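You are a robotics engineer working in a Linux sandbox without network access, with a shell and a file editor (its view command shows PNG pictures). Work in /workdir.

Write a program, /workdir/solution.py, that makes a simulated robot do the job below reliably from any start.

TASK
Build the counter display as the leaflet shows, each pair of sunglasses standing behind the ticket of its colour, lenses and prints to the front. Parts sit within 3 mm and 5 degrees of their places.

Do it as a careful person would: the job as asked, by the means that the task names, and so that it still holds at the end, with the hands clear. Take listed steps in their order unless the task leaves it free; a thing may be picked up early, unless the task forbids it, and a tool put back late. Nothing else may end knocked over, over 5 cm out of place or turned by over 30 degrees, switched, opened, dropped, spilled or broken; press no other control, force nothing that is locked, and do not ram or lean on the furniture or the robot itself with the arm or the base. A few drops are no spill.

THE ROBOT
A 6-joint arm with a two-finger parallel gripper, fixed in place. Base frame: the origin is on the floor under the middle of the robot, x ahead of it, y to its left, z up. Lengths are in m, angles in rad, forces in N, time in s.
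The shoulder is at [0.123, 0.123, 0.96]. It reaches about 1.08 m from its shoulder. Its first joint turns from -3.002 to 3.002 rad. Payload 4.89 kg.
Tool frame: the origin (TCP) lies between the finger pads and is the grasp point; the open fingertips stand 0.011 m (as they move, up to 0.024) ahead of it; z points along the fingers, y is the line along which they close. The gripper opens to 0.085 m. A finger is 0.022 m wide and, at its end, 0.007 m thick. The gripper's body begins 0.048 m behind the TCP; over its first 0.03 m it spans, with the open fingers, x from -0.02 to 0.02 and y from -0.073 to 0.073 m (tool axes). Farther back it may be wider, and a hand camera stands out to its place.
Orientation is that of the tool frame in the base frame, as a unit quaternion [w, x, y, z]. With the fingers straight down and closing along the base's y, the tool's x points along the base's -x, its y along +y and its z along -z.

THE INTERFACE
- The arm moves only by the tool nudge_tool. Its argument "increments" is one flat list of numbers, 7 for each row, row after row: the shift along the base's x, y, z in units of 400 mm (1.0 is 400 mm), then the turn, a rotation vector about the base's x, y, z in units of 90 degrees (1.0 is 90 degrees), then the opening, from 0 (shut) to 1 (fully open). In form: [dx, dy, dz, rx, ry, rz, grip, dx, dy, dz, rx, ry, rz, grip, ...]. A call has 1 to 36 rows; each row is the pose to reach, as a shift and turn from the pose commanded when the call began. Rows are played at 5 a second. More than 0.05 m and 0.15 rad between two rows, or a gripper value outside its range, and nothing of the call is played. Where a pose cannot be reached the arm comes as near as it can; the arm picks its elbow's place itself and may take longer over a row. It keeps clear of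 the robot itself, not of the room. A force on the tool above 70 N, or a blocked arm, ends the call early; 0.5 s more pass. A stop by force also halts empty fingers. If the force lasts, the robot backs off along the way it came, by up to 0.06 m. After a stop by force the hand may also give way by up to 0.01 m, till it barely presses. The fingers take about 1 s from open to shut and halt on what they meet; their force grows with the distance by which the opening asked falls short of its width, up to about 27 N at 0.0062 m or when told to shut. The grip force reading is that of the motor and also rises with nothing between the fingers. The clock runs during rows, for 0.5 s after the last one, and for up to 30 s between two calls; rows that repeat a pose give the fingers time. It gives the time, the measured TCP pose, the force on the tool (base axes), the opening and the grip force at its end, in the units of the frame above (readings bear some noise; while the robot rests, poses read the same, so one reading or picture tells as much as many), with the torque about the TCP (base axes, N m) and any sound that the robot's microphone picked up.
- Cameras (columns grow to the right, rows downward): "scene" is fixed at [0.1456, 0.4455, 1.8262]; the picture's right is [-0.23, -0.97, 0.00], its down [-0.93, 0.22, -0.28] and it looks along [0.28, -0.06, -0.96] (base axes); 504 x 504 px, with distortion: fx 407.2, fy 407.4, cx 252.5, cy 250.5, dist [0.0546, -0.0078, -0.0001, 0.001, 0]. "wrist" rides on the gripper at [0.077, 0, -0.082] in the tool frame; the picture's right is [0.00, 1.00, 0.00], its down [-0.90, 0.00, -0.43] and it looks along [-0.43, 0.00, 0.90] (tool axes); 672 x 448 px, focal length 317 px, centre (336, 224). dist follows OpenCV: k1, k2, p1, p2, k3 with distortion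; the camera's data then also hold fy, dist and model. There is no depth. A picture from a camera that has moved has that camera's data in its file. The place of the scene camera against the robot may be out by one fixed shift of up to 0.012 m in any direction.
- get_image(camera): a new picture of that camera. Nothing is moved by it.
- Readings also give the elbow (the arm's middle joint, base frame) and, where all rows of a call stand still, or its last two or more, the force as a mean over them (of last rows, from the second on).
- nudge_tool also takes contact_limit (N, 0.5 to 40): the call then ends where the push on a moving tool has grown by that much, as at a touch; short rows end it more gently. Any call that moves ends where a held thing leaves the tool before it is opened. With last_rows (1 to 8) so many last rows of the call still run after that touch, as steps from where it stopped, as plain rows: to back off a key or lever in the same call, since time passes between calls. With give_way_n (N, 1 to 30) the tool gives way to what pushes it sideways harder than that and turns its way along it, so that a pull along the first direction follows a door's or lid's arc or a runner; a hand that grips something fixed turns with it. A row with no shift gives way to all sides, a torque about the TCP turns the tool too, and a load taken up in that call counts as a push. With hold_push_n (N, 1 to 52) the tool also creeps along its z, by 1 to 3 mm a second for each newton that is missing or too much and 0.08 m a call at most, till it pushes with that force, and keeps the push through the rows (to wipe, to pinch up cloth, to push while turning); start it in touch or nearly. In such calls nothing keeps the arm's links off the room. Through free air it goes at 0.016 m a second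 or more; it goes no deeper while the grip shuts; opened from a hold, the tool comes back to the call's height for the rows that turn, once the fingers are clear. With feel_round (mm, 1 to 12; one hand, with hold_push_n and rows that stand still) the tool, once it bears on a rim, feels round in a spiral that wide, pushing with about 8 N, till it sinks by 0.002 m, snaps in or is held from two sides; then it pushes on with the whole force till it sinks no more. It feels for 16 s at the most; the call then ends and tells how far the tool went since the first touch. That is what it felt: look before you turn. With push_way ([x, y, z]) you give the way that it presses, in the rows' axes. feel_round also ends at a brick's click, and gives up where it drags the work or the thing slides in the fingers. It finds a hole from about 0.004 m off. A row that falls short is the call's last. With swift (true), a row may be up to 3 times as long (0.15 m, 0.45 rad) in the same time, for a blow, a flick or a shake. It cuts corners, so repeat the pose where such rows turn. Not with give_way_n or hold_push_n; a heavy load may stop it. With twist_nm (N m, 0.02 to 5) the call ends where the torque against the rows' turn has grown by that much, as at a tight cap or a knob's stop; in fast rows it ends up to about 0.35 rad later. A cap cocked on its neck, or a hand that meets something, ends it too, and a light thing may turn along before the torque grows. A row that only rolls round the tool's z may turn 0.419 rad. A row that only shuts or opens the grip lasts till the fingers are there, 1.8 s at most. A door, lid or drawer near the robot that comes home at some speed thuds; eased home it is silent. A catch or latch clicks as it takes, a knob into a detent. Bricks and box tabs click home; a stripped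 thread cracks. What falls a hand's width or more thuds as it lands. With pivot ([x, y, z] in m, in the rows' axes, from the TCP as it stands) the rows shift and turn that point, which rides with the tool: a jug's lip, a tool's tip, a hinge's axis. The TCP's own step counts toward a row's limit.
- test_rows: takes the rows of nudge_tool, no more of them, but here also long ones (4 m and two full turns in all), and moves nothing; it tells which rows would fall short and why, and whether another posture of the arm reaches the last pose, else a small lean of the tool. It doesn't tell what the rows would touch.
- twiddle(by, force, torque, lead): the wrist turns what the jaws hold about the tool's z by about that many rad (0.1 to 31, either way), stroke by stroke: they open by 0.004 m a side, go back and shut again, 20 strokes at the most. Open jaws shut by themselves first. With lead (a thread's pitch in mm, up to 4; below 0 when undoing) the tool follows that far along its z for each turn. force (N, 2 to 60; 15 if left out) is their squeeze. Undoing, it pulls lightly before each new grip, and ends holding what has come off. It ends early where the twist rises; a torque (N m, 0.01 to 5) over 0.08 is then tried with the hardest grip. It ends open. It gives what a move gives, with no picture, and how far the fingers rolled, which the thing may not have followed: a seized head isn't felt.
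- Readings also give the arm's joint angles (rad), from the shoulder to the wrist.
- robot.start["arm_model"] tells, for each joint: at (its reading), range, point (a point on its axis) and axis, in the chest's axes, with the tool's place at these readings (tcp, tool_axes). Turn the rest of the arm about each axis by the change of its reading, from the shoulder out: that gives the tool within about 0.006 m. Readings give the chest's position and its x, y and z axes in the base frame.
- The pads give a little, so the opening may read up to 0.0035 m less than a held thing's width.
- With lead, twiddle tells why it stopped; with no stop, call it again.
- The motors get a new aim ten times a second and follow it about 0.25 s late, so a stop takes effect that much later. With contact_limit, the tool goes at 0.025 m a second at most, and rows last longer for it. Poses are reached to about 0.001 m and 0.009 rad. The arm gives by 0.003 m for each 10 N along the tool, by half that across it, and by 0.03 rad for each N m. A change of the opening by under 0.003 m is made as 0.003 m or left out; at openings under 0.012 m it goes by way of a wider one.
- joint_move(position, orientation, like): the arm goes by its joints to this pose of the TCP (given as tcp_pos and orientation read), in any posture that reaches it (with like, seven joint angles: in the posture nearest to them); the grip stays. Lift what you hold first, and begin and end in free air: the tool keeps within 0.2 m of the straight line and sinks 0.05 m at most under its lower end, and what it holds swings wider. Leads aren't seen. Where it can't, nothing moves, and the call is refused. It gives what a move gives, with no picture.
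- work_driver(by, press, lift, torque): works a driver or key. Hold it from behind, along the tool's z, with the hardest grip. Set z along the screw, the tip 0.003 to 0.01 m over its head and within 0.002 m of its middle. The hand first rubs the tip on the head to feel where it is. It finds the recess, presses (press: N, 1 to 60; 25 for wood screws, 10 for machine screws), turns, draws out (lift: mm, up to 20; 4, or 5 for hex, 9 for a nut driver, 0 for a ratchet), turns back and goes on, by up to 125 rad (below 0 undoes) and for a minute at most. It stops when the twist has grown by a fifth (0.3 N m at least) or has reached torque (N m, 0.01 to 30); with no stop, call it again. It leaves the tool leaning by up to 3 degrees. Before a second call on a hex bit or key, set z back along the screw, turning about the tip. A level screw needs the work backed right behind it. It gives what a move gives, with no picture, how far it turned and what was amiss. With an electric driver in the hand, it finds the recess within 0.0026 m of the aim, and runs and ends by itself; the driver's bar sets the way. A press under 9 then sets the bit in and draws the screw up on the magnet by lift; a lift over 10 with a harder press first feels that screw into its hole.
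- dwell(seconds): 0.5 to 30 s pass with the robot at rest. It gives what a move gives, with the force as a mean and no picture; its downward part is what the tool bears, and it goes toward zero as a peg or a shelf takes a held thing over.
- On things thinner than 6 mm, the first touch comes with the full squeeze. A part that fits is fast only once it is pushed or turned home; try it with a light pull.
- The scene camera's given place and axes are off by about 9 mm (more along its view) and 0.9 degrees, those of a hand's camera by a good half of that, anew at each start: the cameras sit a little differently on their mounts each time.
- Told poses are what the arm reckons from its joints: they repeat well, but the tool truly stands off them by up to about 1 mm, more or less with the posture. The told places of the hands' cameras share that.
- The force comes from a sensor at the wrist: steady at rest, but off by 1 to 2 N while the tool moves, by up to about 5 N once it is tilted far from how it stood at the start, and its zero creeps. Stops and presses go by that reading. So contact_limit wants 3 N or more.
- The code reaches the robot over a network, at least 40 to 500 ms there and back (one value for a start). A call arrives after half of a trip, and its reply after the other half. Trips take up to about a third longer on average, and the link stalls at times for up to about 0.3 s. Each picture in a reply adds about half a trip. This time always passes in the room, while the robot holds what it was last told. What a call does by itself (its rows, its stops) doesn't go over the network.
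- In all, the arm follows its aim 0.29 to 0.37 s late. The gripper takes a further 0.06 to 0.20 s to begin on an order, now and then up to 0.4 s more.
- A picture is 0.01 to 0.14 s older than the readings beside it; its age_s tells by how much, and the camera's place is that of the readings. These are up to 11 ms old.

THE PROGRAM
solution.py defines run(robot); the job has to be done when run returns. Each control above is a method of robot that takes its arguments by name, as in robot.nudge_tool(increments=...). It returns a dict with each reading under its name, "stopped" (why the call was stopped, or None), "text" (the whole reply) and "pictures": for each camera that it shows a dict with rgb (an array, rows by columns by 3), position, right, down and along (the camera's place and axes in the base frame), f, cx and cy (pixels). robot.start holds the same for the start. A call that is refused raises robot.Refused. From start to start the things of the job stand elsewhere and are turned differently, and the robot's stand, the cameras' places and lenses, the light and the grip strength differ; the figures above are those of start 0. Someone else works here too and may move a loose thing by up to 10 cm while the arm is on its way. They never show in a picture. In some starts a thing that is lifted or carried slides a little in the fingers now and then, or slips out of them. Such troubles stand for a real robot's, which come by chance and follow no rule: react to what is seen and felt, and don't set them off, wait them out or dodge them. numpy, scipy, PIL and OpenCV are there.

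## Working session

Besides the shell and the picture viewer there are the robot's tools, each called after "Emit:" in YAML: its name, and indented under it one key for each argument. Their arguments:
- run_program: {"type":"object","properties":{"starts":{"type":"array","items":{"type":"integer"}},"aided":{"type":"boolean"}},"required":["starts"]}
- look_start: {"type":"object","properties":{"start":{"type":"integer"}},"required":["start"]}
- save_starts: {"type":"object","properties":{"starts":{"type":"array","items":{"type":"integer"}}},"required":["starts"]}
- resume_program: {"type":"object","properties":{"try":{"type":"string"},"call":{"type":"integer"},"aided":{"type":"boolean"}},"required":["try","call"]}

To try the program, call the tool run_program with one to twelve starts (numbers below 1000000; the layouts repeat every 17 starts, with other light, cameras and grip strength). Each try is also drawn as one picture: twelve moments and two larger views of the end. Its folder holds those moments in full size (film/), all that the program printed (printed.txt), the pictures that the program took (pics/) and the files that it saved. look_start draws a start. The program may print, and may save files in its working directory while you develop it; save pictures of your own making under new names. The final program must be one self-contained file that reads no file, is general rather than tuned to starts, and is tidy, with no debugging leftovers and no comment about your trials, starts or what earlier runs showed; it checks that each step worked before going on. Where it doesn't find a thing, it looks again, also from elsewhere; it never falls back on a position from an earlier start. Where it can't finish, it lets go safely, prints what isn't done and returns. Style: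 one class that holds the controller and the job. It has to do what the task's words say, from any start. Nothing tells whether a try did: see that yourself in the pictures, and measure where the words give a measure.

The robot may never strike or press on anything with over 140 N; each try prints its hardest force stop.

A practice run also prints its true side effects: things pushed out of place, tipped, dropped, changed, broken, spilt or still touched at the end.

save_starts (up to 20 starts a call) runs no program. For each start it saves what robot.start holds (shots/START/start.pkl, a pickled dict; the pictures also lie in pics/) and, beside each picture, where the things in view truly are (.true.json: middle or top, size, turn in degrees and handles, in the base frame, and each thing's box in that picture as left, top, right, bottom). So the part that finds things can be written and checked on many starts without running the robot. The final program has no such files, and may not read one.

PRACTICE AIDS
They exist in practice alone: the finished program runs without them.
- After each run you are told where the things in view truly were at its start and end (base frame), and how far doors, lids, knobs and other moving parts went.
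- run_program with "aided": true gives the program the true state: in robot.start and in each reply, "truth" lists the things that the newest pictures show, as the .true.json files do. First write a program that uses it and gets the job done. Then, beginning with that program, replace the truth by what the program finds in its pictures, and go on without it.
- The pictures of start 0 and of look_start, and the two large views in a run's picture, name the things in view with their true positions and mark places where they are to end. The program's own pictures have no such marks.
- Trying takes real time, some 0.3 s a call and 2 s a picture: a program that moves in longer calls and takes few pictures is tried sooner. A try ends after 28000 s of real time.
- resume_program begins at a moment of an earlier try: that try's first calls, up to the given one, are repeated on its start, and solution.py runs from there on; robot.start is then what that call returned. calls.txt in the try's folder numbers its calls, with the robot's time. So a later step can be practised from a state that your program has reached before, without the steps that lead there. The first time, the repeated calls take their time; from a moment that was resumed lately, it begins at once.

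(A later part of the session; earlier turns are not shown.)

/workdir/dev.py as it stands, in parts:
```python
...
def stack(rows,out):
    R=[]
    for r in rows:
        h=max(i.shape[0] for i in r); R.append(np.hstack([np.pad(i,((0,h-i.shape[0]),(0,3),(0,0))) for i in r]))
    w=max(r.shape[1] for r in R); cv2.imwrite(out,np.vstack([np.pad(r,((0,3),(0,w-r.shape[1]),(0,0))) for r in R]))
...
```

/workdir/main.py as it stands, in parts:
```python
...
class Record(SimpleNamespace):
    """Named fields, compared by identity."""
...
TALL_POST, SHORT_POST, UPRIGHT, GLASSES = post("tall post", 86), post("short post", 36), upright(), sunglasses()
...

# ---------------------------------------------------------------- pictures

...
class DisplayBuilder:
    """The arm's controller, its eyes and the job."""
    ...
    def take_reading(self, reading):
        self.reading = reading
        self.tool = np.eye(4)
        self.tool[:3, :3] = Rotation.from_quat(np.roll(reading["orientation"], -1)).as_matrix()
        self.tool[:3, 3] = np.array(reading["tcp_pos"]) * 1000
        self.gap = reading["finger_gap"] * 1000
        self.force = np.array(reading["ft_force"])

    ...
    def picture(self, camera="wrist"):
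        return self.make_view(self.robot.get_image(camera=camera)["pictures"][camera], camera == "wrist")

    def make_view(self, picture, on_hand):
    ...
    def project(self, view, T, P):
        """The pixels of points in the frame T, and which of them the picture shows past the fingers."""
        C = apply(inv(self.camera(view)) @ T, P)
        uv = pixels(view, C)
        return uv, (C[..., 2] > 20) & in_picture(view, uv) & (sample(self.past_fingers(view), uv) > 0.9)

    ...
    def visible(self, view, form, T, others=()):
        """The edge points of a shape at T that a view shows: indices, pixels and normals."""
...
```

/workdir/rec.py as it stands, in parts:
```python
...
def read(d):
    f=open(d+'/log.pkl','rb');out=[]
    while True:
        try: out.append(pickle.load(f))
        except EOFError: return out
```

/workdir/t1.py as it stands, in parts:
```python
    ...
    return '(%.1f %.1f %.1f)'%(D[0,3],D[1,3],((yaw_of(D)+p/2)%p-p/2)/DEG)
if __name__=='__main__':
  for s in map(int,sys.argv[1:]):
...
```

```bash
cd /workdir; grep -v travel runs/007_start23/dbg.txt | cut -c1-190
```

```text
#21 plan (blue yellow pink green) [[-0.06 0.10] [0.06 -0.12] [0.11 0.07] [-0.11 -0.04]]
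#35 stock ((base None [-0.00 -0.00]) (post rack None [457.0 -58.0]) (ticket rack None [37.0 -209.0]) (mirror stand None [-471.0 -70.0]) (header None [-20.0 -132.0]) (cradle None [-303.0 -181
#35 ===== upright None [-75.0 74.0 6.00]
#37 grasp upright (4.12 [0.00 0.00 158.3] 0.00 42.0)
#42 gripped 20.1 20.0 [0.20 0.20 0.10]
#44 held upright 0.80 218 [0.41 -0.14 -0.20] [-0.02 -0.19 0.01]
#47 held upright 0.85 218 [-0.30 -0.03 0.11] [-0.03 -0.45 0.00]
#47 base 0.84 344 [0.18 0.05 -0.30] 0.01
#49   move stopped in row 21: the force on the tool changed by as much as was asked; the commanded pose now lies on the row's line, as far along as the tool got [0.33 0.32 4.92] gap 20.1 F [
#49 insert 0 0 -0.28 [0.40 0.50 0.60] [0.47 -0.43 -0.27]
#52 placed upright 0.85 243 [0.12 -0.11 -0.80] [-0.12 -0.00 -0.41]
#52 ===== upright None [75.0 74.0 6.00]
#54 grasp upright (3.87 [3.44 -0.00 158.0] 16.0 36.0)
#59 gripped 14.1 14.0 [0.50 0.10 -0.10]
#61 held upright 0.86 176 [-0.01 -0.06 -0.53] [-0.06 0.50 0.01]
#64 held upright 0.84 178 [0.22 -0.01 -0.05] [0.01 0.56 -0.00]
#64 base 0.73 378 [-0.13 -0.33 0.16] -0.08
#66   move stopped in row 21: the force on the tool changed by as much as was asked; the commanded pose now lies on the row's line, as far along as the tool got [0.39 0.27 6.48] gap 14.1 F [
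#66 insert 0 0 1.28 [-0.20 0.10 1.00] [0.29 0.02 1.27]
#69 placed upright 0.70 244 [0.10 0.15 0.79] [-0.06 -0.30 0.15]
#69 ===== mirror None [0.00 74.0 22.0]
#71 grasp mirror (1.57 [0.00 0.00 135.4] 0.00 25.0)
#76 gripped 4.20 3.00 [0.00 0.00 0.40]
#78 held mirror 0.99 124 [-0.65 0.32 0.42] [0.25 0.74 0.03]
#80 held mirror 0.96 123 [-0.37 0.16 0.51] [-0.18 -0.51 -0.09]
#80 base 0.75 383 [-0.56 -0.05 0.38] 0.19
#80 carrier upright 0.50 88 [0.13 -0.00 -0.80] [-0.32 0.02 -0.29]
#80 carrier upright 0.67 76 [0.09 -0.22 0.79] [-0.04 -0.30 0.24]
#83 insert 0 0 -1.76 [2.50 -2.40 6.40] [0.92 -0.39 -1.76]
#86 placed mirror 0.71 132 [0.66 -0.05 -1.78] [-0.04 0.04 -0.05]
#86 ===== header None [0.00 74.0 162.0]
#90 lettering header None 0.01 True
#90 grasp header (9.41 [0.00 0.00 39.0] 0.00 40.0)
#95 gripped 25.8 26.0 [0.40 -1.10 0.50]
#97 held header 0.99 80 [0.00 -0.17 -0.36] [-0.00 0.00 0.01]
#100 held header 0.95 81 [-0.03 0.20 1.01] [0.01 -0.62 0.04]
#100 base 0.77 298 [-0.21 0.77 0.38] -0.12
#100 carrier upright 0.00 0 [0.13 -0.00 -0.80] [-0.32 0.02 -0.29]
#100 carrier upright 0.00 0 [0.09 -0.22 0.79] [-0.04 -0.30 0.24]
#102 insert 0 0 -2.02 [0.00 -0.20 5.70] [0.35 1.26 -2.02]
#105 placed header 0.99 176 [0.38 0.25 -2.02] [0.35 -0.63 -0.14]
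#105 ===== tall post None [-85.0 16.0 6.00]
#107 grasp tall post (5.14 [0.00 2.15 90.3] 8.00 38.0)
#112 gripped 16.0 16.0 [0.10 0.10 0.40]
#114 held tall post 0.92 152 [-0.15 -0.05 -0.51] [-0.02 0.00 0.01]
#116 held tall post 0.93 152 [0.42 -0.02 -0.48] [0.03 -0.23 0.00]
#116 base 0.96 213 [1.02 -0.14 -0.48] -0.00
#118   move stopped in row 21: the force on the tool changed by as much as was asked; the commanded pose now lies on the row's line, as far along as the tool got [0.43 0.27 5.85] gap 16.0 F 
#118 insert 0 0 0.65 [0.40 -0.30 0.50] [-0.38 -0.26 0.65]
#121 placed tall post 0.96 185 [-0.05 -0.15 0.49] [0.27 0.02 0.24]
#121 ===== tall post None [85.0 16.0 6.00]
#123 grasp tall post (4.14 [2.15 -0.00 90.3] 8.00 38.0)
#128 gripped 16.0 16.0 [0.90 0.20 -0.30]
#130 held tall post 0.82 154 [0.45 -0.07 -0.47] [0.06 0.15 -0.01]
#132 held tall post 0.93 154 [0.33 0.02 -0.65] [0.03 -0.25 -0.01]
#132 base 0.94 179 [-0.35 -0.53 -0.55] 0.09
#134   move stopped in row 21: the force on the tool changed by as much as was asked; the commanded pose now lies on the row's line, as far along as the tool got [0.73 0.33 6.27] gap 16.0 F 
#134 insert 0 0 1.07 [-0.10 -0.30 0.50] [-0.92 0.21 1.07]
#137 placed tall post 0.92 186 [0.20 0.49 1.26] [0.50 0.01 -0.34]
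#137 ===== short post None [-85.0 -56.0 6.00]
#139 grasp short post (5.87 [0.00 0.00 45.4] 0.00 38.0)
#144 gripped 16.0 16.0 [0.00 -0.20 0.20]
#146 held short post 0.75 91 [0.21 -0.10 0.12] [-0.04 -0.25 0.02]
#148 held short post 0.98 91 [-0.26 0.02 0.10] [0.02 -1.15 -0.01]
#148 base 0.85 158 [-0.15 1.14 -0.27] -0.05
#150   move stopped in row 21: the force on the tool changed by as much as was asked; the commanded pose now lies on the row's line, as far along as the tool got [0.31 -0.12 5.77] gap 16.0 F
#150 insert 0 0 0.57 [-0.50 -0.40 1.30] [0.31 -0.40 0.57]
#153 placed short post 0.94 121 [0.75 -0.74 0.83] [0.35 -0.10 0.02]
#153 ===== short post None [85.0 -56.0 6.00]
#155 grasp short post (7.15 [0.00 0.00 45.4] 0.00 38.0)
#160 gripped 16.0 16.0 [0.00 0.10 -0.10]
#162 held short post 0.87 89 [-0.04 -0.14 -0.28] [-0.05 -0.22 0.01]
#164 held short post 0.97 89 [-0.04 -0.01 -0.14] [-0.02 -0.77 0.01]
#164 base 0.93 151 [0.18 -0.19 0.58] -0.03
#166   move stopped in row 21: the force on the tool changed by as much as was asked; the commanded pose now lies on the row's line, as far along as the tool got [0.19 -0.33 5.83] gap 16.0 F
#166 insert 0 0 0.63 [0.10 -0.50 0.90] [-0.04 -0.40 0.63]
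#169 placed short post 0.93 119 [0.29 -0.94 0.54] [0.24 0.01 0.15]
#169 ===== cradle None [-85.0 -62.0 42.0]
#171 grasp cradle (7.90 [0.00 0.00 24.9] 0.00 73.0)
#176 gripped 50.9 51.0 [0.10 -0.60 2.30]
#178 held cradle 0.85 396 [-0.29 0.15 0.32] [0.04 0.37 -0.15]
#180 held cradle 0.96 400 [0.13 -0.02 0.11] [0.01 0.25 -0.00]
#180 base 0.96 99 [0.24 -0.73 0.05] -0.03
#180 carrier short post 0.00 0 [0.75 -0.74 0.83] [0.35 -0.10 0.02]
#182   move stopped in row 12: the force on the tool changed by as much as was asked; the commanded pose now lies on the row's line, as far along as the tool got [0.39 0.57 11.2] gap 50.9 F 
#182 insert 0 0 5.96 [0.50 0.70 0.50] [-0.26 0.72 5.96]
#185   move stopped in row 11: the force on the tool changed by as much as was asked; the commanded pose now lies on the row's line, as far along as the tool got [0.14 1.32 11.3] gap 50.9 F 
#185 insert 1 0 6.06 [-0.80 0.40 0.00] [0.13 1.19 6.06]
#188   move stopped in row 16: the force on the tool changed by as much as was asked; the commanded pose now lies on the row's line, as far along as the tool got [0.24 0.82 4.46] gap 50.9 F 
#188 insert -1 0 -0.74 [0.20 -0.40 0.90] [-1.68 1.04 -0.73]
#191 placed cradle 0.95 552 [-0.54 0.38 -0.10] [0.66 -0.10 -0.39]
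#191 ===== cradle None [85.0 -62.0 42.0]
#193 grasp cradle (7.17 [0.00 0.00 24.9] 0.00 73.0)
#198 gripped 50.9 51.0 [1.40 -0.60 0.10]
#200 held cradle 0.95 403 [-0.44 0.16 0.86] [-0.00 0.63 -0.18]
#202 held cradle 0.95 403 [0.14 0.01 0.07] [-0.02 0.10 -0.01]
#202 base 1.00 45 [-0.95 -0.47 0.02] -0.01
#202 carrier short post 0.00 0 [0.29 -0.94 0.54] [0.24 0.01 0.15]
#204   move stopped in row 16: the force on the tool changed by as much as was asked; the commanded pose now lies on the row's line, as far along as the tool got [0.08 0.53 5.06] gap 50.9 F 
#204 insert 0 0 -0.14 [1.50 1.30 0.40] [-0.19 0.69 -0.14]
#207 placed cradle 0.93 590 [1.02 -0.47 -0.10] [1.02 -0.18 -0.05]
#207 ===== cradle None [-85.0 10.0 92.0]
#209 grasp cradle (14.2 [-41.8 0.00 24.8] 8.00 73.0)
#214 gripped 50.9 51.0 [-0.10 0.60 2.00]
#216 held cradle 0.86 285 [-0.95 -0.19 1.09] [0.02 -1.43 0.12]
#218 held cradle 0.86 285 [0.09 0.04 0.11] [0.03 0.13 0.03]
#218 base 0.76 105 [0.56 0.34 -0.11] -0.03
#218 carrier tall post 0.00 0 [-0.05 -0.15 0.49] [0.27 0.02 0.24]
#220   move stopped in row 16: the force on the tool changed by as much as was asked; the commanded pose now lies on the row's line, as far along as the tool got [0.85 -0.39 5.78] gap 50.9 F
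#220 insert 0 0 0.58 [0.50 -0.10 1.40] [1.14 0.26 1.00]
#223 placed cradle 0.88 522 [0.69 0.06 0.41] [-0.03 -0.39 0.12]
#223 ===== cradle None [85.0 10.0 92.0]
#225 grasp cradle (18.0 [46.8 -0.00 26.9] 32.0 73.0)
#230 gripped 50.9 51.0 [0.40 0.00 -0.20]
#232 held cradle 0.76 565 [-0.23 -0.08 -0.14] [-0.09 -0.20 -0.01]
#235 held cradle 0.79 565 [0.08 -0.01 -0.01] [-0.08 0.03 -0.04]
#235 base 0.75 115 [-0.30 0.03 0.15] 0.10
#235 carrier tall post 0.88 48 [0.23 0.51 1.26] [0.14 0.03 -0.34]
#237   move stopped in row 16: the force on the tool changed by as much as was asked; the commanded pose now lies on the row's line, as far along as the tool got [0.69 -0.26 4.88] gap 50.9 F
#237 insert 0 0 -0.32 [0.00 -0.30 1.50] [0.42 0.13 0.12]
#240 placed cradle 0.79 604 [-0.68 0.39 -0.30] [-0.16 0.18 0.33]
#240 ===== ticket blue [-85.0 -81.5 57.0]
#244 lettering ticket blue 0.07 False
#244 grasp ticket (7.18 [0.00 0.00 39.4] 0.00 25.0)
#249 gripped 2.70 3.00 [0.40 0.30 -0.20]
#251 held ticket 1.00 79 [-0.61 -0.12 0.19] [-0.05 -0.21 -0.01]
#253 held ticket 0.89 75 [-0.46 0.17 -0.13] [0.02 0.21 -0.01]
#253 base 1.00 95 [0.42 0.28 -0.00] -0.03
#253 carrier cradle 0.93 355 [-0.43 0.04 0.05] [0.57 0.01 -0.42]
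#255 insert 0 0 -3.02 [-1.50 -2.70 4.90] [0.32 -0.66 -3.01]
#258 placed ticket 0.77 134 [-0.28 -0.34 -3.16] [0.94 -0.19 -0.88]
#258 ===== ticket yellow [85.0 -81.5 57.0]
#262 lettering ticket yellow 0.11 False
#262 grasp ticket (7.00 [0.00 0.00 39.4] 0.00 25.0)
#267 gripped 2.70 3.00 [0.30 0.30 0.20]
#269 held ticket 1.00 81 [0.14 -0.18 -0.06] [-0.02 -0.23 -0.01]
#271 held ticket 1.00 81 [-0.01 -0.02 0.05] [-0.01 -0.17 -0.02]
#271 base 1.00 59 [-0.49 -0.13 0.24] 0.11
#271 carrier cradle 0.85 315 [0.55 -1.10 -0.12] [1.04 -0.03 -0.08]
#273 insert 0 0 -2.97 [-0.80 -1.60 4.50] [-0.09 -0.17 -2.97]
#276 placed ticket 0.56 138 [0.20 -0.83 -3.70] [1.06 -0.13 2.27]
#276 ===== ticket pink [-85.0 -9.50 107.0]
#280 lettering ticket pink 0.06 False
#280 grasp ticket (8.02 [0.00 0.00 39.4] 0.00 25.0)
#285 gripped 2.70 3.00 [0.50 0.00 0.30]
#287 held ticket 1.00 81 [0.22 -0.13 0.13] [-0.03 -0.26 0.00]
#289 held ticket 1.00 82 [0.13 -0.14 -0.06] [-0.03 -0.26 0.01]
#289 base 0.94 102 [0.72 -0.40 -0.07] -0.13
#289 carrier cradle 0.91 367 [-0.04 0.24 0.21] [-0.32 -0.30 0.01]
#291 insert 0 0 -2.98 [-0.50 -1.70 5.60] [0.85 -0.26 -2.99]
#294 placed ticket 0.77 133 [0.44 0.28 -2.86] [-0.18 -0.88 -0.50]
#294 ===== ticket green [85.0 -9.50 107.0]
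#298 lettering ticket green 0.11 False
#298 grasp ticket (8.74 [0.00 0.00 39.4] 0.00 25.0)
#303 gripped 2.70 3.00 [-0.30 -0.10 0.50]
#305 held ticket 0.99 81 [0.35 -0.18 0.25] [0.01 -0.31 0.01]
#307 held ticket 0.96 81 [-0.19 0.18 0.19] [0.03 -0.37 -0.01]
#307 base 0.94 33 [-0.67 0.31 -0.18] -0.06
#307 carrier cradle 0.79 338 [-0.90 0.16 0.14] [-0.28 0.19 0.37]
#309   move stopped in row 12: the force on the tool changed by as much as was asked; the commanded pose now lies on the row's line, as far along as the tool got [0.06 -0.75 7.72] gap 2.70 F
#309 insert 0 0 2.52 [-1.00 0.00 2.20] [0.47 -0.54 2.52]
#312 placed ticket 0.67 162 [-0.27 -0.28 2.78] [0.13 0.32 0.64]
#312 ===== sunglasses blue [-85.0 -56.0 58.0]
#314 grasp sunglasses (15.1 [0.00 -1.50 53.2] 0.00 45.0)
#319 gripped 23.9 23.0 [-0.10 0.00 0.00]
#321 held sunglasses 0.73 201 [0.78 -0.32 -3.54] [0.72 7.27 0.20]
#323 held sunglasses 0.69 194 [-0.72 0.05 0.29] [0.48 1.59 0.01]
#323 base 1.00 68 [0.52 -0.20 -0.09] 0.04
#323 carrier cradle 0.80 252 [-0.11 -0.12 -0.17] [0.61 -0.29 -0.62]
#325   move stopped in row 8: the force on the tool changed by as much as was asked; the commanded pose now lies on the row's line, as far along as the tool got [0.26 0.58 10.8] gap 23.9 F [
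#325 insert 0 0 5.60 [0.30 0.20 0.70] [-0.23 0.77 5.60]
#328   move stopped in row 8: the force on the tool changed by as much as was asked; the commanded pose now lies on the row's line, as far along as the tool got [-0.49 1.14 10.3] gap 23.9 F 
#328 insert 1 0 5.10 [0.10 -0.10 0.00] [0.09 0.54 5.10]
#331   move stopped in row 8: the force on the tool changed by as much as was asked; the commanded pose now lies on the row's line, as far along as the tool got [0.20 0.13 9.81] gap 23.9 F [
#331 insert -1 0 4.60 [-0.20 0.20 0.70] [-1.50 -0.07 4.58]
#334   move stopped in row 8: the force on the tool changed by as much as was asked; the commanded pose now lies on the row's line, as far along as the tool got [-0.50 0.64 10.2] gap 23.9 F 
#334 insert 0 1 5.00 [-0.40 0.30 0.60] [-0.80 1.47 4.99]
#337   move stopped in row 9: the force on the tool changed by as much as was asked; the commanded pose now lies on the row's line, as far along as the tool got [-0.29 0.02 10.2] gap 23.9 F 
#337 insert 0 -1 5.00 [0.00 -0.40 0.00] [-0.21 -1.20 5.02]
#340   move stopped in row 8: the force on the tool changed by as much as was asked; the commanded pose now lies on the row's line, as far along as the tool got [0.16 0.90 10.4] gap 23.9 F [
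#340 insert 1 1 5.20 [0.30 0.00 0.80] [0.74 1.71 5.17]
#343   move stopped in row 9: the force on the tool changed by as much as was asked; the commanded pose now lies on the row's line, as far along as the tool got [-1.05 -0.43 9.62] gap 23.9 F
#343 insert -1 -1 4.40 [0.10 -0.30 0.50] [-1.65 -2.51 4.42]
#346   move stopped in row 9: the force on the tool changed by as much as was asked; the commanded pose now lies on the row's line, as far along as the tool got [-0.33 0.08 10.1] gap 23.9 F 
#346 insert 1 -1 4.90 [-0.60 0.00 0.50] [0.79 -1.15 4.91]
#349   move stopped in row 9: the force on the tool changed by as much as was asked; the commanded pose now lies on the row's line, as far along as the tool got [-0.26 0.59 9.49] gap 23.9 F 
#349 insert -1 1 4.30 [0.60 -0.10 0.60] [-1.52 1.71 4.31]
#352   move stopped in row 8: the force on the tool changed by as much as was asked; the commanded pose now lies on the row's line, as far along as the tool got [-0.13 0.29 9.59] gap 23.9 F 
#352 insert 2 0 4.40 [-0.10 0.00 -0.10] [2.06 0.17 4.39]
#355   move stopped in row 10: the force on the tool changed by as much as was asked; the commanded pose now lies on the row's line, as far along as the tool got [-0.06 0.07 8.61] gap 23.9 F
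#355 insert -2 0 3.40 [0.10 0.00 0.70] [-2.56 0.03 3.41]
#358   move stopped in row 10: the force on the tool changed by as much as was asked; the commanded pose now lies on the row's line, as far along as the tool got [0.85 0.80 8.58] gap 23.9 F 
#358 insert 0 2 3.40 [-0.40 -0.20 0.20] [0.13 3.24 3.36]
#361   move stopped in row 10: the force on the tool changed by as much as was asked; the commanded pose now lies on the row's line, as far along as the tool got [0.17 0.27 8.13] gap 23.9 F 
#361 insert 0 -2 2.90 [0.00 0.10 -0.60] [-0.11 -1.85 2.93]
#364 placed sunglasses 0.73 217 [2.34 -9.37 2.79] [-1.33 0.29 -0.56]
#364 ===== sunglasses yellow [85.0 -56.0 58.0]
#366 grasp sunglasses None
#366 SETBACK no grasp was found for the sunglasses
#366 ===== sunglasses yellow [85.0 -56.0 58.0]
#368 grasp sunglasses None
#368 SETBACK no grasp was found for the sunglasses
#368 ===== sunglasses yellow [85.0 -56.0 58.0]
#370 grasp sunglasses None
#370 SETBACK no grasp was found for the sunglasses
```

View /workdir/runs/007_start23/film.png

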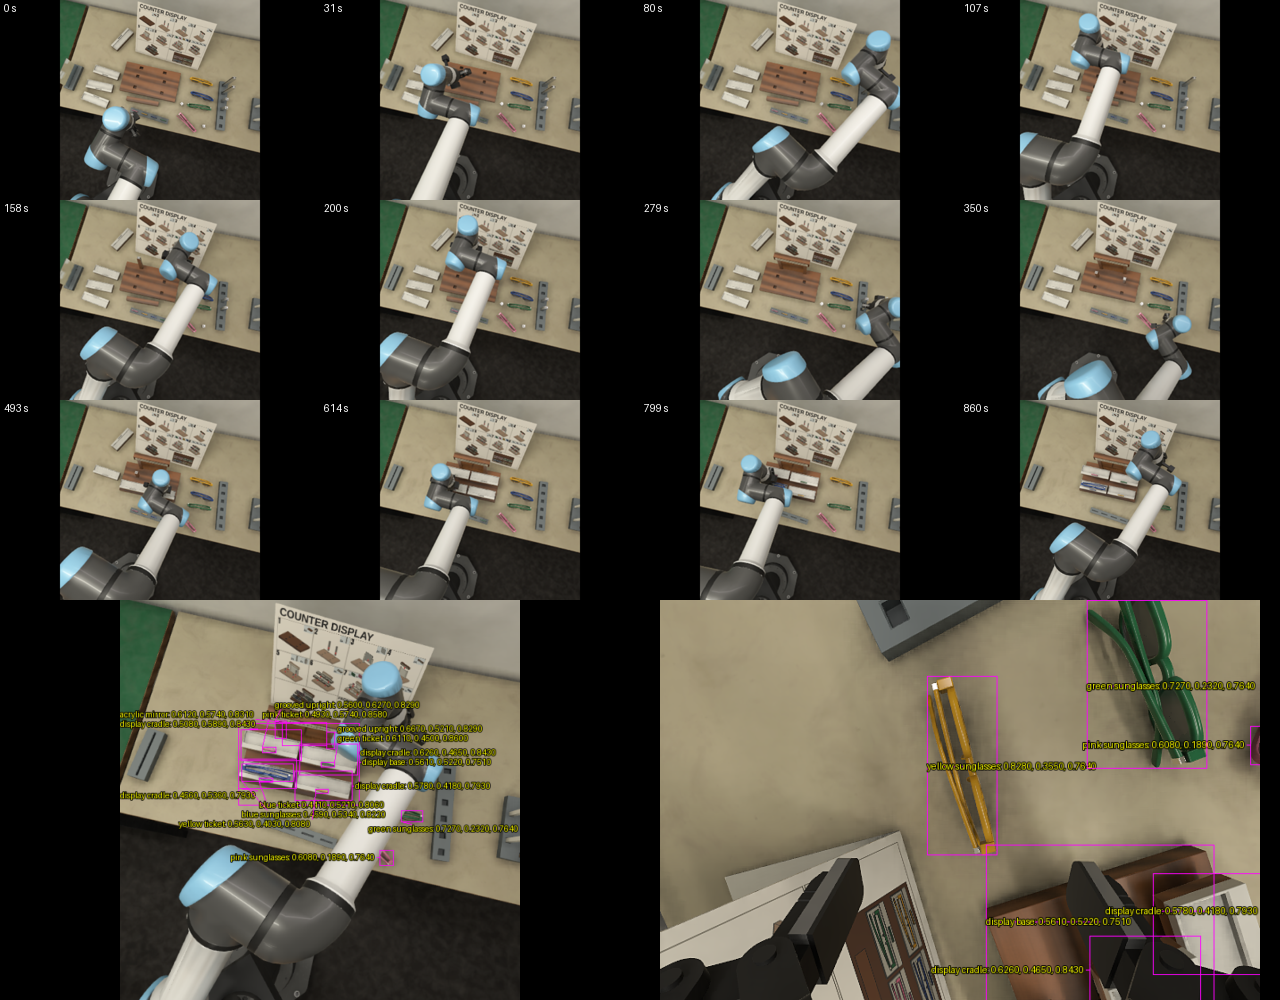

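```bash
cd /workdir; cat > viz.py <<'E'
import sys,pickle,glob,numpy as np,cv2
import main,rec
from main import *
from dev import stack
np.set_printoptions(suppress=True,precision=2,linewidth=200)
FORMS={f.name:f for f in vars(main).values() if isinstance(f,Record) and hasattr(f,'P')}
class R: pass
def rundir(s): return s if '/' in str(s) else sorted(glob.glob('runs/*_start%s'%s))[-1]
def load(s,want=None):
    d=rundir(s);L=rec.read(d);r=R();r.start=L[0][2];c=DisplayBuilder(r);V={}
    for n,(name,kw,res) in enumerate(L[1:],1):
        if name=='get_image':
            if want is None or n in want:
                cam=kw['camera'];V[n]=c.make_view(res['pictures'][cam],cam=='wrist');V[n].n=n
        elif 'tcp_pos' in res: c.take_reading(res)
    F=[];f=open(d+'/fits.pkl','rb')
    try:
        while True: F.append(pickle.load(f))
    except EOFError: pass
    c.eye=F[-1]['eye'];c.table=740.
    try: c.cast=pickle.load(open(d+'/state.pkl','rb'))['cast']
    except Exception: pass
    return c,V,F,L
def overlay(c,v,items,s=2,crop=None):
    im=cv2.resize(np.clip(v.rgb[...,::-1]*min(2,215/np.percentile(v.rgb,97)),0,255).astype(np.uint8),None,fx=s,fy=s,interpolation=cv2.INTER_CUBIC);U=[np.zeros((0,2))]
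    for k,(m,T,others) in enumerate(items):
        uv=c.visible(v,m,T,others)[1] if m is not GLASSES else (lambda a:a[0][a[1]])(c.project(v,T,m.P))
        U.append(uv)
        for p in uv: cv2.circle(im,tuple(np.clip(np.round(((p+.5)*s-.5)*16),-99999,99999).astype(int)),12,[(0,0,255),(0,255,0),(255,0,255),(255,255,0)][k%4],-1,cv2.LINE_AA,4)
    U=np.vstack(U)
    if crop is not None and len(U):
        a=(np.maximum(U.min(0)-crop,0)*s).astype(int);b=((U.max(0)+crop)*s).astype(int);im=im[a[1]:b[1],a[0]:b[0]]
    im=np.ascontiguousarray(im[::-1,::-1]);cv2.putText(im,str(v.n),(3,14),0,.5,(0,255,255));return im
def items(F,n,only=None):
    return [(FORMS[f['form']],f['T'],[Record(form=FORMS[a],T=T) for a,T in f['others']]) for f in F if f['n']==n and f['views'][-1]==n and (only is None or only in f['form'])]
if __name__=='__main__':
    # viz.py start scale percol n n n ...   (n:form crops to that form; n: draws nothing)
    s,per=float(sys.argv[2]),int(sys.argv[3]);specs=[a.split(':') for a in sys.argv[4:]]
    c,V,F,L=load(sys.argv[1],{int(a[0]) for a in specs})
    ims=[overlay(c,V[int(a[0])],items(F,int(a[0]),(a[1] or '-') if len(a)>1 else None),s,25 if len(a)>1 else None) for a in specs]
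    stack([ims[i:i+per] for i in range(0,len(ims),per)],'v/a.png')
E
python3 viz.py 23 1.0 3 316 321 323 364 307 312
```

```text
(no output)
```

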